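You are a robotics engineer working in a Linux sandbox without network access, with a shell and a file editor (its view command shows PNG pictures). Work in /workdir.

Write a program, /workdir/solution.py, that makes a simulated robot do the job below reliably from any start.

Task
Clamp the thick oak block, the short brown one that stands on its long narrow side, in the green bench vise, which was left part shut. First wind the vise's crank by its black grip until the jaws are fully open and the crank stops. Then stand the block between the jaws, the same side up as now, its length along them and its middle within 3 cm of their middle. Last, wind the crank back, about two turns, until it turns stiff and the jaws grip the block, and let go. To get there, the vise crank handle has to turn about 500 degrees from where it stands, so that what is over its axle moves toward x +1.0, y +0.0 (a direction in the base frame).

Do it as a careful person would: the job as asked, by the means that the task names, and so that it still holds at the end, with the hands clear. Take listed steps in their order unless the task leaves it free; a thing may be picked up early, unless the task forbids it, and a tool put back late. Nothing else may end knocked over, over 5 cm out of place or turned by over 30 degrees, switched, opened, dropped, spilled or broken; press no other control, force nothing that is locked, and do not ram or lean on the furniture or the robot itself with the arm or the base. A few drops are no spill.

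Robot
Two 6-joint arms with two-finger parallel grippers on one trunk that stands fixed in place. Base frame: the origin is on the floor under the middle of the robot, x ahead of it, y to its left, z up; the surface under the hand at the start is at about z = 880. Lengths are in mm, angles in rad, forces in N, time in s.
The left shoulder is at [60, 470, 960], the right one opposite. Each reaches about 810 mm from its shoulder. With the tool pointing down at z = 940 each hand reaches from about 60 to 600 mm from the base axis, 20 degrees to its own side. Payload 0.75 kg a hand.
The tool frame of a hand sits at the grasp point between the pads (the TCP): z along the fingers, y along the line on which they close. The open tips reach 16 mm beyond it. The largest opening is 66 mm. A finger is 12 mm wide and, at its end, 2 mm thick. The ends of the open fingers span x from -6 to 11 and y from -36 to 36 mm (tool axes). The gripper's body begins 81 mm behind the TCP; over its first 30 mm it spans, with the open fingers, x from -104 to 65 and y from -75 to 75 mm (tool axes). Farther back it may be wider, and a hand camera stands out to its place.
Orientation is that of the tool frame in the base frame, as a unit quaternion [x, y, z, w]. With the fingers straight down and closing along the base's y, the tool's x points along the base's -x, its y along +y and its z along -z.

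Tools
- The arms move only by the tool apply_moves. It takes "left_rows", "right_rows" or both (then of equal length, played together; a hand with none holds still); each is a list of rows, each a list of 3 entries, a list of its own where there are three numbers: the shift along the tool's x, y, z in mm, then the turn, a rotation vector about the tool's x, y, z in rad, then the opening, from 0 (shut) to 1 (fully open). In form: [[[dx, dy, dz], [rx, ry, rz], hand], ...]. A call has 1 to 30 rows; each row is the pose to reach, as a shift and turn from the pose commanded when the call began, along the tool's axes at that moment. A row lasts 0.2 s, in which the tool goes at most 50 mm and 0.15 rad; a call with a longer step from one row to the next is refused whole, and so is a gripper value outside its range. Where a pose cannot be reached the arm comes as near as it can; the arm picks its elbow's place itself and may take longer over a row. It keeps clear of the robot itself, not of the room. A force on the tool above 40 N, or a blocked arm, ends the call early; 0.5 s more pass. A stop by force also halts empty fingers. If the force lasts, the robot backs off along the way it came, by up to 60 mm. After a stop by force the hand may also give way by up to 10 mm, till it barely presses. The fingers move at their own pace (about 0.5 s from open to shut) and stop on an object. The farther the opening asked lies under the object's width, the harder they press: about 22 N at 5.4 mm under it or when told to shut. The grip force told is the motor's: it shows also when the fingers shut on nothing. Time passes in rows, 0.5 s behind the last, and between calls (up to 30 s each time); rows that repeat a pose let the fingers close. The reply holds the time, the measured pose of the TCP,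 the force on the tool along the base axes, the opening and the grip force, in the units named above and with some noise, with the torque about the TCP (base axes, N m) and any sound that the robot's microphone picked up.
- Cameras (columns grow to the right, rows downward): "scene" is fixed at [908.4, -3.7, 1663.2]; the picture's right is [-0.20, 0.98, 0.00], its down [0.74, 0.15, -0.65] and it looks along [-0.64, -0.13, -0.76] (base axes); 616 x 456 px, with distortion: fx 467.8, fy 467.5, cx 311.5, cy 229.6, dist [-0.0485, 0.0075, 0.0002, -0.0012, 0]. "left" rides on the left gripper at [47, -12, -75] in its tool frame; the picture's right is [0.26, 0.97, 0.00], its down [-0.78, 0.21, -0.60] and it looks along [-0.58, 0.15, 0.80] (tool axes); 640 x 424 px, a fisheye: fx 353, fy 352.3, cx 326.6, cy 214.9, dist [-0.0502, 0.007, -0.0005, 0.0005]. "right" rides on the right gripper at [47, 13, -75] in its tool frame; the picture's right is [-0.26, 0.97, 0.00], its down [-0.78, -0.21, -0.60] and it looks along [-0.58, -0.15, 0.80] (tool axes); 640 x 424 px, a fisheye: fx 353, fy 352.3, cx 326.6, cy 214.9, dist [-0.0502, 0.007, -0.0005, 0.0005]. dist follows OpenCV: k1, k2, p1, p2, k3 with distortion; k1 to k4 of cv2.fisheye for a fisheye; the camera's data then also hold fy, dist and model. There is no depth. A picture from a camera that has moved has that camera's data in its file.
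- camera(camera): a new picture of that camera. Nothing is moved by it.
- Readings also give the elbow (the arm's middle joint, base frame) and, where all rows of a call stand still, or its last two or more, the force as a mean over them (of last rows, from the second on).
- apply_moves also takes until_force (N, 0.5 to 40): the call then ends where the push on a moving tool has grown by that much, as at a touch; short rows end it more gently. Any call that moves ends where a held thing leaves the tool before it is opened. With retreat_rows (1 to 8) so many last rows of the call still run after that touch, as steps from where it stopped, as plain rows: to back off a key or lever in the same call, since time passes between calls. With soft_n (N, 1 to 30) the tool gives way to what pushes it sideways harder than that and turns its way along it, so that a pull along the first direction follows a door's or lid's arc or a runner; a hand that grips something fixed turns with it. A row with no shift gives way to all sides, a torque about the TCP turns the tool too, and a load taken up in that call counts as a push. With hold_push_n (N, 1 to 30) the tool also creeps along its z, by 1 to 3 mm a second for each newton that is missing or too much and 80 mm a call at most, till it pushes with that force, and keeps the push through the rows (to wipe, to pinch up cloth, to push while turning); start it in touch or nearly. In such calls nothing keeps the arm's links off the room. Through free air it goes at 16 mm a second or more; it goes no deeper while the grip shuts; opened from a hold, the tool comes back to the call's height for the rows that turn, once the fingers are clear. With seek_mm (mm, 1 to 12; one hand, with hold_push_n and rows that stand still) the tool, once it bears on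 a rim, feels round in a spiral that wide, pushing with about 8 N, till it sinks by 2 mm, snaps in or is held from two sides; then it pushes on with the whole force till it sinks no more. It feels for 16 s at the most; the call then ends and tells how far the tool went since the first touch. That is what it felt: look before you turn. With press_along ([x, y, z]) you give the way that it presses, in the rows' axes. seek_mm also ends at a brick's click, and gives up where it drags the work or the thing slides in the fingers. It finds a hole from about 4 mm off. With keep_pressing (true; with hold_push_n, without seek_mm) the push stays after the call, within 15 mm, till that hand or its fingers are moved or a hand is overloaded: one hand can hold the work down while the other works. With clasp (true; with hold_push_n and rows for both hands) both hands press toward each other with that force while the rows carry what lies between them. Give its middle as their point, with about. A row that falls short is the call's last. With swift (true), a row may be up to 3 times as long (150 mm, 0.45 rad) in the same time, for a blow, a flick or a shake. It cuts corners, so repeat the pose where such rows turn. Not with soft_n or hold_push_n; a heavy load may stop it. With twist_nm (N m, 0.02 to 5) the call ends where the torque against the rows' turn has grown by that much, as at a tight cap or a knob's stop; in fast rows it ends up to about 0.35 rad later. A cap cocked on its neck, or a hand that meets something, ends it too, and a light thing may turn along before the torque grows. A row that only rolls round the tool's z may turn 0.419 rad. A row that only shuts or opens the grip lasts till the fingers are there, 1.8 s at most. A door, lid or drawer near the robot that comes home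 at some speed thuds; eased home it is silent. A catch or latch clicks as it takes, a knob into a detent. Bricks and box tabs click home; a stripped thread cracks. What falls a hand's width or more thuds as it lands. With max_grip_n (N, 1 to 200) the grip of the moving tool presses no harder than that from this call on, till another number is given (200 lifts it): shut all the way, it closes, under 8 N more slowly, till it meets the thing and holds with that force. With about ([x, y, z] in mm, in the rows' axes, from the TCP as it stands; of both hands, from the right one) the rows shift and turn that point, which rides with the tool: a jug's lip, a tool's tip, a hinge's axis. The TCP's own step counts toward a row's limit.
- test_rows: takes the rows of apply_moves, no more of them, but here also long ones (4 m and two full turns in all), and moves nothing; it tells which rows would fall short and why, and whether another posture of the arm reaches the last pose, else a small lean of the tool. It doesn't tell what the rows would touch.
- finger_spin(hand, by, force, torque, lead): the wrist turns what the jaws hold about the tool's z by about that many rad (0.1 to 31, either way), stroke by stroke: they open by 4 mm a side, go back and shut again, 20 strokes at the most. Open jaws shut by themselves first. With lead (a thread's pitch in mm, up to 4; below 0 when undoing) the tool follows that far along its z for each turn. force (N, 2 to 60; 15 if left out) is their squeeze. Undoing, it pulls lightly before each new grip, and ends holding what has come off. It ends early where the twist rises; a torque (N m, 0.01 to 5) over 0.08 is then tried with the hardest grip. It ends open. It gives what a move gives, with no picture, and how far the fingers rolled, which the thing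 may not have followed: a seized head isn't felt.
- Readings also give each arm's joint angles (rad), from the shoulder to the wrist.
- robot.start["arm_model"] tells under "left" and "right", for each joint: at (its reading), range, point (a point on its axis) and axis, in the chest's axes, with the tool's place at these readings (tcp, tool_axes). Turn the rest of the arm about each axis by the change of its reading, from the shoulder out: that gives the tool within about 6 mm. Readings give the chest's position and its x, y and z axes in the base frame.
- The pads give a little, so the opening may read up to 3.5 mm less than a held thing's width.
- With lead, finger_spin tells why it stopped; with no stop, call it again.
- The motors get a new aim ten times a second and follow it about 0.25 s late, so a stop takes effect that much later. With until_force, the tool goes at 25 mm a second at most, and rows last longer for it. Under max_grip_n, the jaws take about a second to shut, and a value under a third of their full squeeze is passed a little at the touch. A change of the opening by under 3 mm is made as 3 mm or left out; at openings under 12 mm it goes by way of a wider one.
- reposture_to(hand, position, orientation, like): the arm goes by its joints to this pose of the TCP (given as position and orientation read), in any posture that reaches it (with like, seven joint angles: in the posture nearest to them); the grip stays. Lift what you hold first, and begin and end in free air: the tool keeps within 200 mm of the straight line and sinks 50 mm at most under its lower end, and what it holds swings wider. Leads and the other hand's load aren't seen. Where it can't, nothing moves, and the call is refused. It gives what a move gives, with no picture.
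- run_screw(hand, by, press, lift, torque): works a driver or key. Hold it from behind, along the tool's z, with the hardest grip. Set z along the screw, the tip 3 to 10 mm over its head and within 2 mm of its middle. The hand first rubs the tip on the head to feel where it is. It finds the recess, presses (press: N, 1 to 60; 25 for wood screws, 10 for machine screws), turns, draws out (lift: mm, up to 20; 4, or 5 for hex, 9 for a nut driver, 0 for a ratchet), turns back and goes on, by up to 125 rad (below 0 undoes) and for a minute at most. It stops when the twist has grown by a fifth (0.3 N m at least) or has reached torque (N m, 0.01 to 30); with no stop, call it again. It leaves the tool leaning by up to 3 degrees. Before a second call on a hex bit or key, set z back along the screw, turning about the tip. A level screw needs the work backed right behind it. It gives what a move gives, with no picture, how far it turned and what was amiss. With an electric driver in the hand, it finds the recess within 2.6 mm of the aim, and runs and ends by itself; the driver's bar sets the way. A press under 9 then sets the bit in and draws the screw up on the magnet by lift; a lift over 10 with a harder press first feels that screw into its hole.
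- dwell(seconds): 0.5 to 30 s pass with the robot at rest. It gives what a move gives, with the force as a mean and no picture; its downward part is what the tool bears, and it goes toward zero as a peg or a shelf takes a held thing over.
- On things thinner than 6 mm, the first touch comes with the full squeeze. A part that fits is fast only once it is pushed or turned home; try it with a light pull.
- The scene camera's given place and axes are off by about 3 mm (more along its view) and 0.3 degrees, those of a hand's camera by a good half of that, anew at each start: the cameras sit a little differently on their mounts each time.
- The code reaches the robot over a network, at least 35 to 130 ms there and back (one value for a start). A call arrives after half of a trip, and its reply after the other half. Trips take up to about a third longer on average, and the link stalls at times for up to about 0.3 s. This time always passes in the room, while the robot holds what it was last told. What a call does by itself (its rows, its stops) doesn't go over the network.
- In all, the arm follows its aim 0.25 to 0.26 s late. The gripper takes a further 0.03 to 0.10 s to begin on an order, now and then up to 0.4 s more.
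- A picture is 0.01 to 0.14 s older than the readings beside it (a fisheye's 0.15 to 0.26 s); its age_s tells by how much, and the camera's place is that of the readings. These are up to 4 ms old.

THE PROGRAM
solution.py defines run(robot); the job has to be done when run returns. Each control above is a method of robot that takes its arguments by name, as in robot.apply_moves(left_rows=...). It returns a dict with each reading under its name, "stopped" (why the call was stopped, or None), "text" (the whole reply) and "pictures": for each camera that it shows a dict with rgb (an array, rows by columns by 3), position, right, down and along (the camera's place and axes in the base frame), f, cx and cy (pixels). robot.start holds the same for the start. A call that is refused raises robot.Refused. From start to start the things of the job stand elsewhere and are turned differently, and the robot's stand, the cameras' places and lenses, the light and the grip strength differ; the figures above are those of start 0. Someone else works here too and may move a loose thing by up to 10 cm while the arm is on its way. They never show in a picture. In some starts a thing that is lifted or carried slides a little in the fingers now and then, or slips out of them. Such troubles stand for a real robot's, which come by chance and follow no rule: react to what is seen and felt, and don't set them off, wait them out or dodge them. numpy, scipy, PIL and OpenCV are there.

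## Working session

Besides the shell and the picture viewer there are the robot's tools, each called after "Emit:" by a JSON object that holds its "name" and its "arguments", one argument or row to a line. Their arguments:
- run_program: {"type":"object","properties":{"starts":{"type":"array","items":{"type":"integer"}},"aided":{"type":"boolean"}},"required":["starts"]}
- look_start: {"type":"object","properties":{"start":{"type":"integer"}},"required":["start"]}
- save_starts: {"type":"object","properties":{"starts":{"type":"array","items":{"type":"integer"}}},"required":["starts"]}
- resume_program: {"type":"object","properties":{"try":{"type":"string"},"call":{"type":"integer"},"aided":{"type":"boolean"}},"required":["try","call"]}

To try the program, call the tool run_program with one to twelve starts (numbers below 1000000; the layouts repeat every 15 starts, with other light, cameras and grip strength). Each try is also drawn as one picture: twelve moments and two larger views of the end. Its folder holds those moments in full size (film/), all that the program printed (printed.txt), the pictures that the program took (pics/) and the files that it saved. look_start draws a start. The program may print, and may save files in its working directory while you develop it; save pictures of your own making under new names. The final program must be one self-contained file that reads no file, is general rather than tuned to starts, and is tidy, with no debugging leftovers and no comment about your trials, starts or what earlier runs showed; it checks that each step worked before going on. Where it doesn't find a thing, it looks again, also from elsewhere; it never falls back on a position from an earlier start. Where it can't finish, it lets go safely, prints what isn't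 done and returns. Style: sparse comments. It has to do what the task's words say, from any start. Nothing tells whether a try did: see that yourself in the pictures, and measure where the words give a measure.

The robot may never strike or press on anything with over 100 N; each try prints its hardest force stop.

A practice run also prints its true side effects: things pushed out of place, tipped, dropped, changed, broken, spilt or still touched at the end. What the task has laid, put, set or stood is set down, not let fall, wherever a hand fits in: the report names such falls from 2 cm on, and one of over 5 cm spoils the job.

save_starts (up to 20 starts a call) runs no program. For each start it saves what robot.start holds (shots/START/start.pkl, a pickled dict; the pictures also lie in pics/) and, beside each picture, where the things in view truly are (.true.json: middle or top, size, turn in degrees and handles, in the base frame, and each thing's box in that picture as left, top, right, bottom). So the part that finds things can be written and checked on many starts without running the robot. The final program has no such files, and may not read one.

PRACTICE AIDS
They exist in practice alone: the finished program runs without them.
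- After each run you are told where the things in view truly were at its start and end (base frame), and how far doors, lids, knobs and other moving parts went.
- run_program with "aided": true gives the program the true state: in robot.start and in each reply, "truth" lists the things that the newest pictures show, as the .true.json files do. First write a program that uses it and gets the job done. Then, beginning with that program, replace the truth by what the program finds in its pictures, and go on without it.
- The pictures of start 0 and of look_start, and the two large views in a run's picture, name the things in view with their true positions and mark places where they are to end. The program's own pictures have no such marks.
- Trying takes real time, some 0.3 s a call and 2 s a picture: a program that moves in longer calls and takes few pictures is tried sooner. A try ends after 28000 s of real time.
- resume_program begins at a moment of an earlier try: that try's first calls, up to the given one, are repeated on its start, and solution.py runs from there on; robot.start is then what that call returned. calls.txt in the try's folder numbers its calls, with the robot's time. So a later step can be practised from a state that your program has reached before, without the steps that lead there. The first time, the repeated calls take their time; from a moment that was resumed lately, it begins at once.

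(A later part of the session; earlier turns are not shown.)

View /workdir/runs/071_start138/film.png

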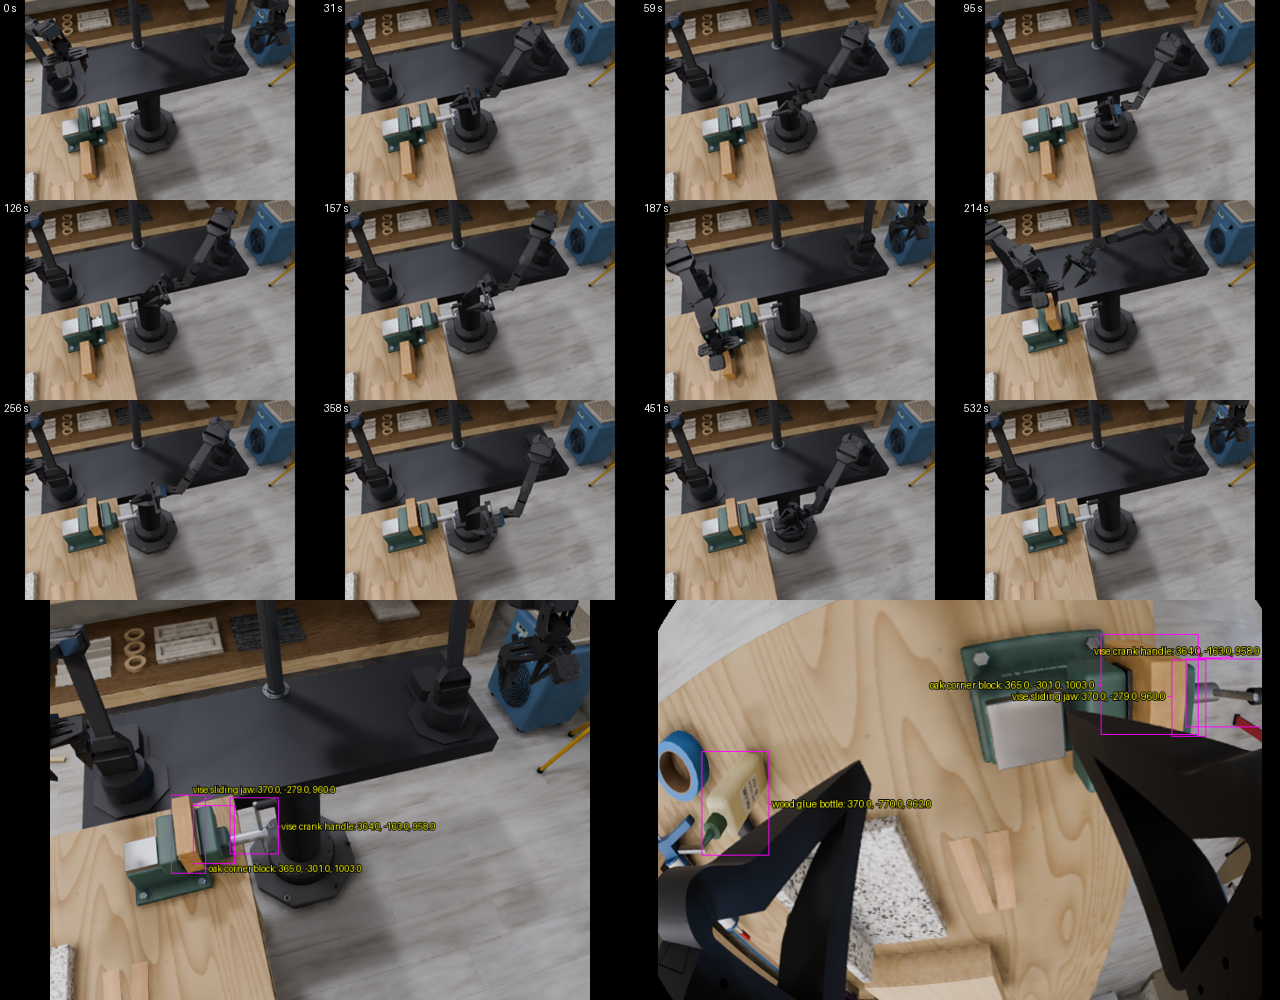

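View /workdir/runs/071_start149/film.png

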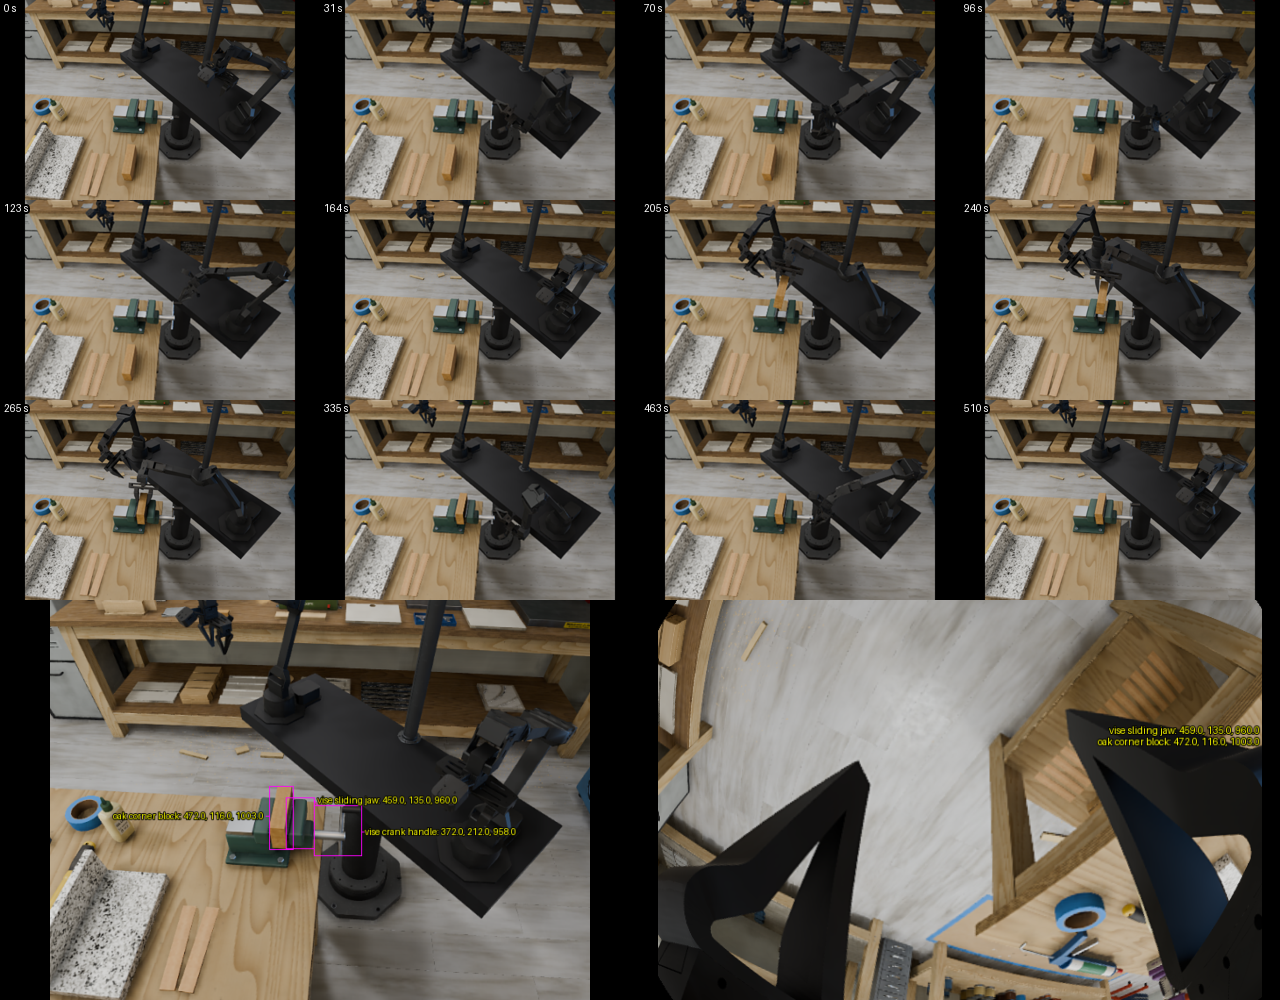

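```bash
cd /workdir; cp solution.py dev/final_c.py; grep -n '#' solution.py | head -80; grep -nE '^(import|from) ' solution.py; for d in runs/071_*; do echo $d; cat $d/printed.txt; grep -ciE 'thud|left the tool|slip' $d/calls.txt; done
```

```text
64:# ---------------------------------------------------------------- shapes
70:# Vise frame: on the bench under the middle of the open jaws, x toward the crank, z up.
71:# The crank's angle counts from the open stop, where the grip stands over the axle.
201:# ---------------------------------------------------------------- pictures
203:# Where the open fingers stand in the left hand's picture, as angles from its axis.
322:# ---------------------------------------------------------------- fitting shapes to pictures
495:# ---------------------------------------------------------------- arms
768:# ---------------------------------------------------------------- the crank
990:# ---------------------------------------------------------------- the block
1112:            # From so near only the top is in view, which tells the sideways error but not height or length.
1179:            # The fingertips are wedged between the jaws.
1330:# ---------------------------------------------------------------- the job
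2:from collections import namedtuple
3:from contextlib import suppress
4:from itertools import chain, groupby, islice, product
6:import cv2
7:import numpy as np
8:from scipy.spatial.transform import Rotation
runs/071_start138
The block is clamped in the vise.
0
runs/071_start139
The block is clamped in the vise.
0
runs/071_start143
The block is clamped in the vise.
0
runs/071_start146
The block is clamped in the vise.
0
runs/071_start148
The block is clamped in the vise.
0
runs/071_start149
The block is clamped in the vise.
0
runs/071_start151
The block is clamped in the vise.
0
runs/071_start152
The block is clamped in the vise.
0
runs/071_start155
The block is clamped in the vise.
0
runs/071_start156
The block is clamped in the vise.
0
runs/071_start157
The block is clamped in the vise.
0
runs/071_start160
The block is clamped in the vise.
0
```

```bash
cd /workdir; ls runs/071_start148; sed -n 95,175p runs/071_start148/calls.txt | cut -c1-200; sed -n 1085,1330p solution.py
```

```text
calls.txt
film
film.png
pics
printed.txt
solution.py
95 191.9 s apply_moves
96 193.1 s apply_moves
97 194.2 s apply_moves
98 195.2 s apply_moves
99 196.3 s apply_moves
100 196.4 s camera
101 198.5 s apply_moves
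102 199.7 s apply_moves
103 201.0 s apply_moves
104 202.8 s apply_moves
105 207.3 s apply_moves
106 207.5 s camera
107 208.8 s apply_moves
108 210.0 s apply_moves
109 211.3 s apply_moves
110 211.4 s camera
111 212.8 s apply_moves
112 214.1 s apply_moves
113 215.3 s apply_moves
114 216.3 s apply_moves
115 217.4 s apply_moves
116 218.5 s apply_moves
117 219.5 s apply_moves
118 220.6 s apply_moves
119 222.0 s apply_moves
120 223.7 s apply_moves
121 224.8 s apply_moves
122 226.4 s apply_moves
123 228.1 s apply_moves
124 229.6 s apply_moves
125 229.7 s camera
126 230.5 s camera
127 235.1 s apply_moves
128 239.5 s apply_moves
129 239.7 s camera
130 242.8 s apply_moves
131 242.9 s camera
132 246.1 s apply_moves
133 246.3 s camera
134 257.4 s apply_moves
135 257.6 s camera
136 260.5 s apply_moves
137 262.2 s apply_moves
138 262.4 s camera
139 264.6 s apply_moves
140 265.9 s apply_moves
141 267.6 s apply_moves
142 273.5 s apply_moves
143 273.6 s camera
144 274.9 s apply_moves
145 276.2 s apply_moves
146 277.4 s apply_moves
147 277.6 s camera
148 280.5 s apply_moves
149 281.5 s apply_moves
150 281.6 s camera
151 286.2 s apply_moves
152 287.2 s apply_moves
153 287.4 s camera
154 287.6 s camera
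155 288.7 s camera
156 290.4 s apply_moves
157 291.4 s apply_moves
158 292.5 s apply_moves
159 293.5 s apply_moves
160 294.6 s apply_moves
161 295.7 s apply_moves
162 296.7 s apply_moves
163 297.8 s apply_moves
164 298.8 s apply_moves
165 299.0 s camera
166 299.9 s camera
167 301.6 s apply_moves
168 302.7 s apply_moves
169 302.8 s camera
170 303.8 s camera
171 305.5 s apply_moves
172 306.7 s apply_moves
173 308.0 s apply_moves
174 308.1 s camera
175 309.0 s camera

    def survey(self, arm, block, grip):
        """The block as the hand's camera sees it from some way off; None if it is not there."""
        for _ in range(2):
            if block is None or not arm.travel(self.viewpoint(arm, block, grip), self.job.obstacles(arm)):
                return None
            block = self.sight(arm.side, block, 14, 1.75)
            if block is not None and arm.shows(arm.q, block(BLOCK_POINTS)) > 0.9:
                break
        return block

    def close_in(self, arm, block, grip):
        """Brings the open hand to just over its hold. The block as seen from there; None if it is not."""
        self.job.park(other=arm)
        seen = self.survey(arm, block, grip)
        if seen is None:
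            return None
        things = self.job.obstacles(arm, clutter=False) + [(block_shape(), seen)]
        if not arm.travel(arm.solve(arm.drawn_in((seen * grip).shifted(65 * UP), 0.55)), things):
            return None
        across = unit(cross(seen.R[:, 0], UP))
        for _ in range(3):
            arm.reach(arm.drawn_in((seen * grip).shifted(33 * UP), 0.33), 3, 15.0, stops=2)
            near = self.sight(arm.side, seen, 4, 0.7)
            if near is None or norm(near.p - seen.p) > 25:
                self.withdraw(arm, 1.0)
                return None
            # From so near only the top is in view, which tells the sideways error but not height or length.
            aside, turn = (near.p - seen.p) @ across, Pose(near.p, near.R @ seen.R.T).yaw
            seen = Pose(seen.p + aside * across, rot(UP * turn) @ seen.R)
            if abs(aside) < 4:
                break
        return seen

    def pick(self, block):
        """Takes hold of the standing block. False if that did not work."""
        carry = self.plan(block)
        seen = carry and self.close_in(carry.arm, block, carry.grip)
        if seen is None:
            return False
        arm, hold = carry.arm, seen * carry.grip
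        if arm.reach(hold.shifted(14 * UP), 6, 10.0) and arm.reach(hold, 3.5, 10.0):
            self.carry, self.arm, self.grip = carry, arm, seen.inv() * arm.pose
            if abs(arm.pose.p[2] - hold.p[2]) < 6.5 and arm.fingers(0.0) and self.holding():
                self.trail = [arm.pose]
                return True
        self.left_at = seen.p
        self.withdraw(arm, 1.0)
        return False

    def plan_tipping(self, block):
        """The arm and the place of its fingertips for tipping the lying block up; None if there is none."""
        job, options, out = self.job, [], -block.R[:, 2]
        for arm, along, lean, tilt, spin in product(job.arms, range(-48, 49, 16), (15, 20, 25, 30),
                                                   range(-60, 61, 10), (0, np.pi)):
            grip = on_edge(along, lean, tilt, spin)
            poses = [(block * grip).shifted(a * out + b * UP) for a, b in ((0, 0), (40, -20), (60, 10))]
            ease = arm.ease_along(poses)
            if ease > 0.08:
                room = min(min(arm.room(arm.solve(pose), [(vise_shape(job.angle), job.vise)]),
                               pose(HAND_POINTS[4:])[:, 2].min() - BENCH) for pose in poses)
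                if room > 5:
                    cost = abs(lean - 25) / 100 + abs(tilt) / 400 + abs(along) / 600
                    options.append((min(ease, 0.25) + min(room, 25) / 100 - cost, arm, grip))
        return max(options, key=lambda option: option[0])[1:] if options else None

    def tip_up(self, block):
        """Stands the fallen block on its foot again, which faces where it fell: presses that edge and draws it out."""
        if (self.left_at - block.p) @ block.R[:, 2] > 0:
            block = Pose(block.p, rot(UP * np.pi) @ block.R)
        plan = self.plan_tipping(block)
        seen = plan and self.close_in(plan[0], block, plan[1])
        if seen is None:
            return False
        (arm, grip), out = plan, -block.R[:, 2]
        self.left_at = block.p + 80 * out
        if arm.fingers(0.0) and arm.reach((seen * grip).shifted(12 * UP), 2, 10.0, stops=1):
            free, went = arm.aim, True
            while went and arm.force[2] < 28 and arm.aim.p[2] > free.p[2] - 45 and arm.pose.p[2] > BENCH + 25:
                before = arm.pose.p[2]
                went = arm.through([arm.aim.shifted(-7 * UP)])
                free = arm.aim if before - arm.pose.p[2] > 3 else free
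            start = arm.pose
            for _ in range(8):
                went = went and (arm.pose.p - start.p) @ out < 30 and arm.through([arm.aim.shifted(9 * out)])
            arm.through([arm.aim.shifted(15 * out + max(free.p[2] - arm.aim.p[2], 0) * UP)], 10.0)
        self.withdraw(arm, 0.0, (45, 90))
        return True

    def withdraw(self, arm, opening, heights=(30, 60)):
        """Opens the hand and lifts it clear of the block."""
        start, self.trail = arm.pose, []
        arm.fingers(opening)
        if opening and BLOCK[1] < arm.width < SPAN * opening - 4:
            # The fingertips are wedged between the jaws.
            arm.fingers((arm.width + BLOCK[1]) / 2 / SPAN)
        arm.through([arm.aim.shifted(max(start.p[2] - arm.aim.p[2], 0) * UP)], 10.0)
        for height in heights:
            arm.reach(arm.drawn_in(start.shifted(height * UP), np.clip(arm.q[2] - 0.1, 0.3, 0.6)), 8, 12.0, stops=3)
        arm.fingers(1.0)

    def holding(self):
        return abs(self.arm.width - BLOCK[1] + 1) < 5

    def held(self):
        return self.arm.pose * self.grip.inv()

    def target(self, above):
        return self.job.vise * in_vise(self.carry.turn, self.carry.lean, above)

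    def post(self):
        """Brings the other hand's camera to where it looks along the jaws."""
        job, options = self.job, []
        watcher = next(arm for arm in job.arms if arm is not self.arm)
        centre = job.vise([0, 0, JAW_Z + 5])
        worker = [solid for above in (0, HOVER)
                  for solid in self.arm.solids(self.arm.solve(self.target(above) * self.grip))]
        for bearing, rise, far, roll in product(range(0, 360, 15), (15, 30), (270, 330), range(-180, 180, 30)):
            ray = -job.vise.R @ rot(UP * rad(bearing)) @ rot([0, -rad(rise), 0]) @ EYE[0]
            right = unit(cross(ray, UP))
            axes = np.column_stack([right, cross(ray, right), ray]) @ rot(UP * rad(roll)) @ rot([-0.15, 0, 0])
            eye = Pose(centre - far * ray, axes)
            q = watcher.solve(eye * watcher.mount.inv())
            if watcher.ease(q) > 0.15 and q[2] > 0.9:
                rays = unit(self.target(30)(BLOCK_POINTS[::5]) - eye.p)
                hidden = np.mean([cast(shape, at.inv()(eye.p), rays @ at.R).min(0) < far - 90 for shape, at in worker])
                askew = abs(abs(np.cos(rad(bearing))) - 0.4)
                options.append((-askew - 4 * hidden - far / 600 - np.abs(q - watcher.q).sum() / 20, tuple(q)))
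        things = job.obstacles(watcher)
        ranked = (np.array(q) for _, q in sorted(options, reverse=True))
        free = (q for q in ranked if watcher.room(q, things + worker) > 60)
        posted = any(watcher.travel(q, things) for q in islice(free, 3))
        self.cameras = [watcher.side] * posted + ["scene"]

    def locate(self, block, spread):
        """The block's pose against the vise, both seen in the same pictures; None if no camera shows it."""
        job, found = self.job, None
        for camera in self.cameras:
            view, blockers = job.look(camera), job.blockers(camera)
            if job.align(view, [(block_shape(), block)]):
                fit = search(view, block_shape, block, 0.0, spread, blockers)
                if fit.match > 0.3 and fit.count > 15 and woodiness(view, fit.pose, blockers) > 0.6:
                    found, block, spread = fit.pose, fit.pose, fit.spread
        return found

    def measure(self, doubt):
        """Corrects the hold by what the cameras show, for the arm's error and for a slide in the fingers."""
        for size in (doubt, 2.5 * doubt):
            block = self.held()
            spread = freedoms(block, size * np.array([6, 4, 5]), size * np.array([2, 4, 2]), self.arm.pose.p)
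            block = self.locate(block, spread)
            if block is not None:
                self.grip = block.inv() * self.arm.pose
                return True
        return False

    def move(self, above, within, stops=3):
        return self.arm.reach(self.target(above) * self.grip, within, 12.0, stops=stops) and self.holding()

    def dangling(self):
        """Whether the holding hand's picture shows wood between the fingertips but none higher up on the pad."""
        view = self.job.look(self.arm.side)
        view.pose = self.arm.mount
        redness = cv2.blur(view.rgb[..., 0].astype(np.float32) - view.rgb[..., 2], (5, 5))
        pad = [(6, -np.sign(view.pose.p[1]) * BLOCK[1] / 2, z) for z in range(-16, 5)]
        pad, tips = (view.lookup(redness, view.project(p)).max() for p in (pad, grid((11, 14), range(-12, 13, 4), 22)))
        return tips > max(3 * pad, 20)

    def bring(self):
        """Lifts the block and carries it to over the jaws. False if it slides to the fingertips or out."""
        arm, misleading = self.arm, self.dangling()
        if arm.q[2] < 0.78:
            arm.fold(0.85)
        for stop in way_over(arm, self.trail[0], self.target(HOVER) * self.grip, self.carry.share):
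            arrived = self.holding() and arm.reach(stop, 6, 20.0, straight=False, stops=5)
            if not (arrived and self.holding()) or (not misleading and self.dangling()):
                return False
            self.trail.append(stop)
        return True

    def line_up(self, above, doubt):
        for _ in range(6):
            if not self.measure(doubt):
                return False
            off, doubt = (self.held()(BLOCK_POINTS) - self.target(above)(BLOCK_POINTS)) @ self.job.vise.R, 1.0
            if (np.abs(off) < [3.2, 8, 6]).all():
                return True
            self.move(above, 1.5)
            if not self.holding():
                return False
        return np.abs(off[:, 0]).max() < 5

    def lower(self):
        """Lets the block down until it bears, and takes the push off again."""
        arm, free, still = self.arm, self.arm.aim, 0
        while still < 2 or arm.aim.p[2] > arm.pose.p[2] - 7:
            before = arm.pose.p[2]
            if not arm.through([arm.aim.shifted(-5 * UP)]) or not self.holding() or before < BENCH + 50:
                return
            free, still = (arm.aim, 0) if before - arm.pose.p[2] > 1.5 else (free, still + 1)
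        arm.through([free.shifted(min(arm.pose.p[2] + 6 - free.p[2], 0) * UP)], 5.0)

    def insert(self):
        """Lines the block up with the jaws and brings it in between them."""
        return (self.line_up(HOVER, 2.0) and self.move(OVER_JAWS + 9, 2) and self.line_up(OVER_JAWS + 9, 1.0)
                and self.move(OVER_JAWS - 4, 3, stops=1) and self.move(38, 3, stops=1))

    def set_down(self):
        """Stands the block on the slide between the jaws and lets go; keeps hold if it is not seated."""
        for above in (25, 15, 5):
            if not self.move(above, 3, stops=1) or (above == 25 and not self.measure(1.0)):
                return False
        self.lower()
        self.measure(1.0)
        if not self.holding() or (np.abs(self.job.vise.inv()(self.held().p) - in_vise(0).p) > [8, 18, 10]).any():
            return False
        self.left_at = self.held().p
        self.withdraw(self.arm, 0.8)
        return True

    def place(self):
        """Stands the held block in the vise and lets go. If that fails, it goes back on the bench."""
        self.post()
        if self.bring():
            for _ in range(3):
                if self.insert() and self.set_down():
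                    return
                if not self.holding():
                    break
                self.move(HOVER, 5)
        self.put_back()

    def put_back(self):
        if not self.trail:
            return
        arm = self.arm
        for stop in self.trail[:0:-1] + [arm.drawn_in(self.trail[0].shifted(20 * UP), 0.35)]:
            if self.holding():
                arm.reach(stop, 5, 15.0, straight=False, stops=3)
        if self.holding():
            self.lower()
        self.left_at = self.held().p
        self.withdraw(arm, 1.0)


# ---------------------------------------------------------------- the job
```

```bash
cd /workdir; for d in runs/071_*; do echo -n "$d: "; ls $d/pics/*.png $d/pics/*.jpg 2>/dev/null | xargs -n1 basename | sed -E 's/^0*([0-9]+)_(.).*/\2/' | tr -d '\n'; echo; done; ls runs/071_start148/pics | head -20; sed -n 1330,1482p solution.py
```

```text
runs/071_start138: lrslllllllsrrrrrrrlslslslslslllllllllllllllllllll
runs/071_start139: lrslllllllllsllllllrsrsrsrsrsrllllllllllllll
runs/071_start143: lrssrlllllllsrrrrrrlslslslslslllllllllllllllll
runs/071_start146: lrsllllllllsllllllrsrsrsrsrsrllllllllllllll
runs/071_start148: lrslllllllsrrrrlssrsrrrrrrlslslslslsllllllllllll
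runs/071_start149: lrslllllllslllllllrsrsrsrsrsrsrsrllllllllllll
runs/071_start151: lrslllllllllslllllllrsrsrsrsrsrlllllllllllll
runs/071_start152: lrssrlllllllsrrrrrrlslslslslslllllllllllll
runs/071_start155: lrsslllllllsrrrrrrlslslslslslllllllllllllll
runs/071_start156: lrsslllllllsrrrrrrlslslslslslllllllllll
runs/071_start157: lrslllllllsrrrrrrlslslslslsllllllllllll
runs/071_start160: lrslllllllsrrrrrrlslslslslslllllllllll
000_left.json
000_left.png
000_right.json
000_right.png
000_scene.json
000_scene.png
007_left.json
007_left.png
011_left.json
011_left.png
028_left.json
028_left.png
047_left.json
047_left.png
064_left.json
064_left.png
082_left.json
082_left.png
106_left.json
106_left.png
# ---------------------------------------------------------------- the job

CLUTTER = [slab(-1500, 70, 1500, 0, 90)]
CLAMPED = (50 - BLOCK[1]) / LEAD


class Job:
    def __init__(self, robot):
        self.robot = robot
        self.arms = [Arm(robot, "left"), Arm(robot, "right")]
        self.angle, self.loaded = rad(500), False
        self.vise = self.crank = None
        self.handler = Handler(self)

    def look(self, camera):
        reply = self.robot.camera(camera=camera)
        return View(reply["pictures"][camera], camera)

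    def blockers(self, camera, vise=True):
        solids = [solid for arm in self.arms if arm.side != camera for solid in arm.solids()]
        return solids + ([(vise_shape(self.angle), self.vise)] if vise else [])

    def obstacles(self, arm, clutter=True):
        others = [solid for other in self.arms if other is not arm for solid in other.solids()]
        if self.vise is None:
            return [([slab(200, 1500, 1500, BENCH - 45, BENCH + 170)], ORIGIN)] + others
        return [(BENCH_SHAPE + (CLUTTER + IN_JAWS) * clutter + vise_shape(self.angle), self.vise)] + others

    def align(self, view, hiding=()):
        """Corrects a camera's place so that it shows the vise where it is taken to be."""
        shift, tilt = (3.0, 0.2) if view.camera == "scene" else (9.0, 2.5)
        S = merged(freedoms(self.vise, [shift] * 3, [tilt] * 3, view.pose.p), freedoms(self.vise, [3] * 3, crank=4))
        blockers = [*self.blockers(view.camera, vise=False), *hiding, (BENCH_SHAPE, self.vise)]
        fit = search(view, vise_shape, self.vise, self.angle, S, blockers)
        if fit.match < 0.24 or fit.count < 40:
            return False
        view.pose = self.vise * fit.pose.inv() * view.pose
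        return True

    def park(self, other=None):
        for arm in self.arms:
            q = arm.solve(Pose(arm.shoulder + [220, 0, 220], leaning(0)))
            if arm is not other and np.abs(arm.q - q).max() > 0.15:
                arm.travel(q, self.obstacles(arm))

    def views(self, places):
        """Yields the scene's picture, and then hand cameras' pictures of the places from high above."""
        self.park()
        yield self.look("scene")
        for place in places:
            arm = min(self.arms, key=lambda arm: norm(arm.shoulder - place))
            x, y, _ = place - arm.shoulder
            axes = rot(UP * np.arctan2(y, x)) @ leaning(0)
            pose = arm.drawn_in(Pose(place - axes @ arm.mount([0, 0, 430]), axes), 0.9)
            self.park(other=arm)
            if arm.travel(arm.solve(pose), self.obstacles(arm)):
                yield self.look(arm.side)

    def locate_vise(self):
        first, best = View(self.robot.start["pictures"]["scene"], "scene"), None
        for view in chain([first], self.views(grid((450,), (-250, 150, -550, 450), BENCH))):
            fit = find_vise(view, self.angle, self.blockers(view.camera, vise=False))
            if fit is not None and fit.match > 0.3 and (best is None or fit.score > best.score):
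                best = fit
            if best is not None and best.score > (45 if view is first else 28):
                self.vise = upright(*best.pose.p[:2], BENCH, best.pose.yaw)
                return
        raise Unfinished("the vise was not found")

    def locate_block(self, tried):
        """The likeliest pose of the block; each failed try there counts against it. Once handled, it may lie."""
        last, found = self.handler.left_at, []
        if last is None:
            places = sorted(self.vise(grid((-60,), (-230, 230, -420, 420))), key=lambda p: norm(p - self.vise.p))
            rests, area = [STANDING], (self.vise.p, 700)
        else:
            places = grid(last[0] + np.array([0, -90]), last[1] + np.array([-60, 60]), BENCH)
            rests, area = [STANDING, LYING], (last, 270)
        for view in self.views(p for p in places if p[0] > 300):
            if view.camera != "scene":
                self.align(view)
            for rest in rests:
                fits = find_block(view, self.vise, self.blockers(view.camera), rest, *area)
                for fit in fits:
                    block = upright(*fit.pose.p[:2], BENCH, (fit.pose * rest.inv()).yaw) * rest
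                    found.append((fit.cover - 0.4 * sum(norm(block.p - other.p) < 22 for other in tried), block))
            if any(merit > 1.4 for merit, _ in found):
                break
        merit, block = max(found, key=lambda item: item[0], default=(0, None))
        if merit < 0.4:
            raise Unfinished("the block was not found where a hand can take it")
        return block

    def standing(self, cameras):
        """Whether the block is seen upright in the middle of the jaws, by these cameras or else from above."""
        seat = self.vise * in_vise(np.pi / 2).shifted([-LEAD * self.angle / 2, 0, 0])
        for view in chain(map(self.look, cameras), self.views([self.vise.p])):
            if self.align(view, [(block_shape(), seat)]):
                spread = freedoms(seat, (15, 5, 3), (1, 1.5, 2))
                fit = search(view, block_shape, seat, 0.0, spread, self.blockers(view.camera))
                if fit.match > 0.34 and fit.count > 25:
                    return all(np.abs(seat.inv()(fit.pose.p)) < [25, 10, 9])
        return False

    def load(self):
        """Stands the block in the open vise."""
        handler, tried, tippings = self.handler, [], 0
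        for _ in range(12):
            block = self.locate_block(tried)
            if block.R[2, 2] < 0.5:
                tippings += 1
                if tippings > 4:
                    raise Unfinished("the block has fallen over and could not be stood up again")
                handled = handler.tip_up(block)
            elif handled := handler.pick(block):
                handler.place()
                self.loaded = self.standing(handler.cameras)
                if self.loaded:
                    return
            tried += [] if handled else [block]
        raise Unfinished("the block does not stand in the vise")

    def wind(self, way, due, doubt, trouble):
        self.park(other=self.crank.arm)
        if not self.crank.wind(way, due, doubt):
            raise Unfinished(trouble)

    def run(self):
        self.locate_vise()
        self.crank = Crank(self)
        self.wind(-1, rad(3), rad(8), "the crank is not at its open stop")
        self.load()
        self.wind(1, CLAMPED + rad(16), rad(30), "the crank did not turn stiff on the block")
        if not self.standing([self.crank.arm.side]):
            raise Unfinished("the pictures do not show the block in the middle of the jaws")

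    def finish(self):
        self.handler.put_back()
        if self.crank is not None:
            self.crank.leave()
        self.park()


def run(robot):
    job = Job(robot)
    try:
        job.run()
    except (Unfinished, robot.Refused) as trouble:
        print("Not done:", trouble)
    else:
        print("The block is clamped in the vise.")
    with suppress(robot.Refused):
        job.finish()
```

```bash
cd /workdir; ls runs/071_start148/pics/*.png | xargs -n1 basename | tr '\n' ' '; python3 - <<'E'
import glob,cv2,numpy as np,os
fs=sorted(glob.glob('/workdir/runs/071_start148/pics/*.png'))[10:27]
ims=[]
for f in fs:
    im=cv2.resize(cv2.imread(f),(426,300)); cv2.putText(im,os.path.basename(f),(5,20),0,0.6,(0,255,255),2); ims.append(im)
while len(ims)%4: ims.append(np.zeros_like(ims[0]))
cv2.imwrite('/workdir/dev/m148.png',np.vstack([np.hstack(ims[i:i+4]) for i in range(0,len(ims),4)]))
E
```

```text
000_left.png 000_right.png 000_scene.png 007_left.png 011_left.png 028_left.png 047_left.png 064_left.png 082_left.png 106_left.png 113_scene.png 116_right.png 125_right.png 132_right.png 136_right.png 152_left.png 153_scene.png 156_scene.png 158_right.png 160_scene.png 162_right.png 166_right.png 171_right.png 176_right.png 179_right.png 182_right.png 183_left.png 184_scene.png 194_left.png 195_scene.png 198_left.png 199_scene.png 203_left.png 204_scene.png 212_left.png 213_scene.png 219_left.png 225_left.png 228_left.png 241_left.png 255_left.png 269_left.png 285_left.png 300_left.png 313_left.png 324_left.png 349_left.png 352_left.png 
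```

View /workdir/dev/m148.png

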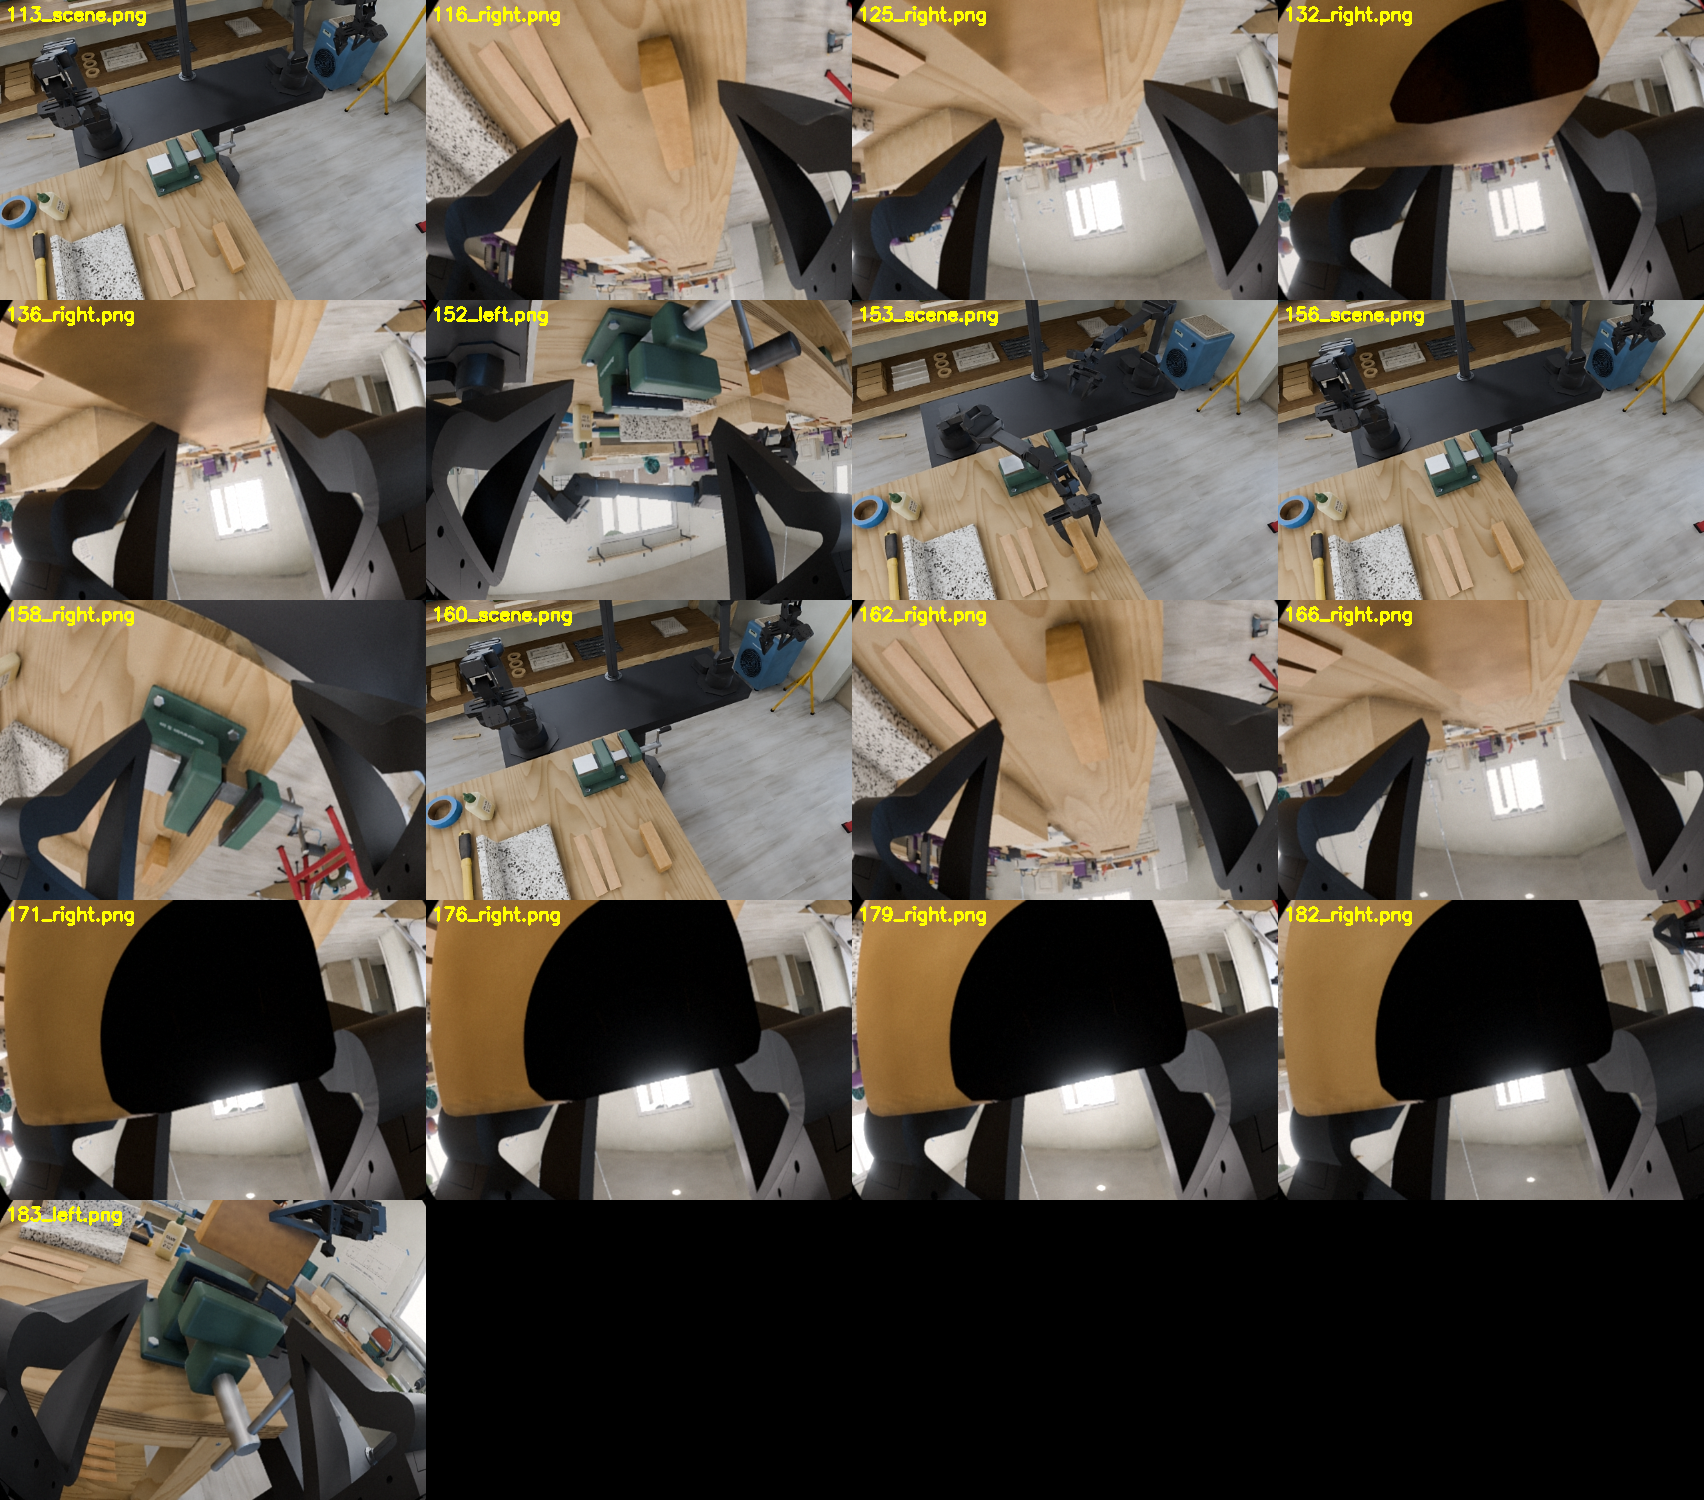

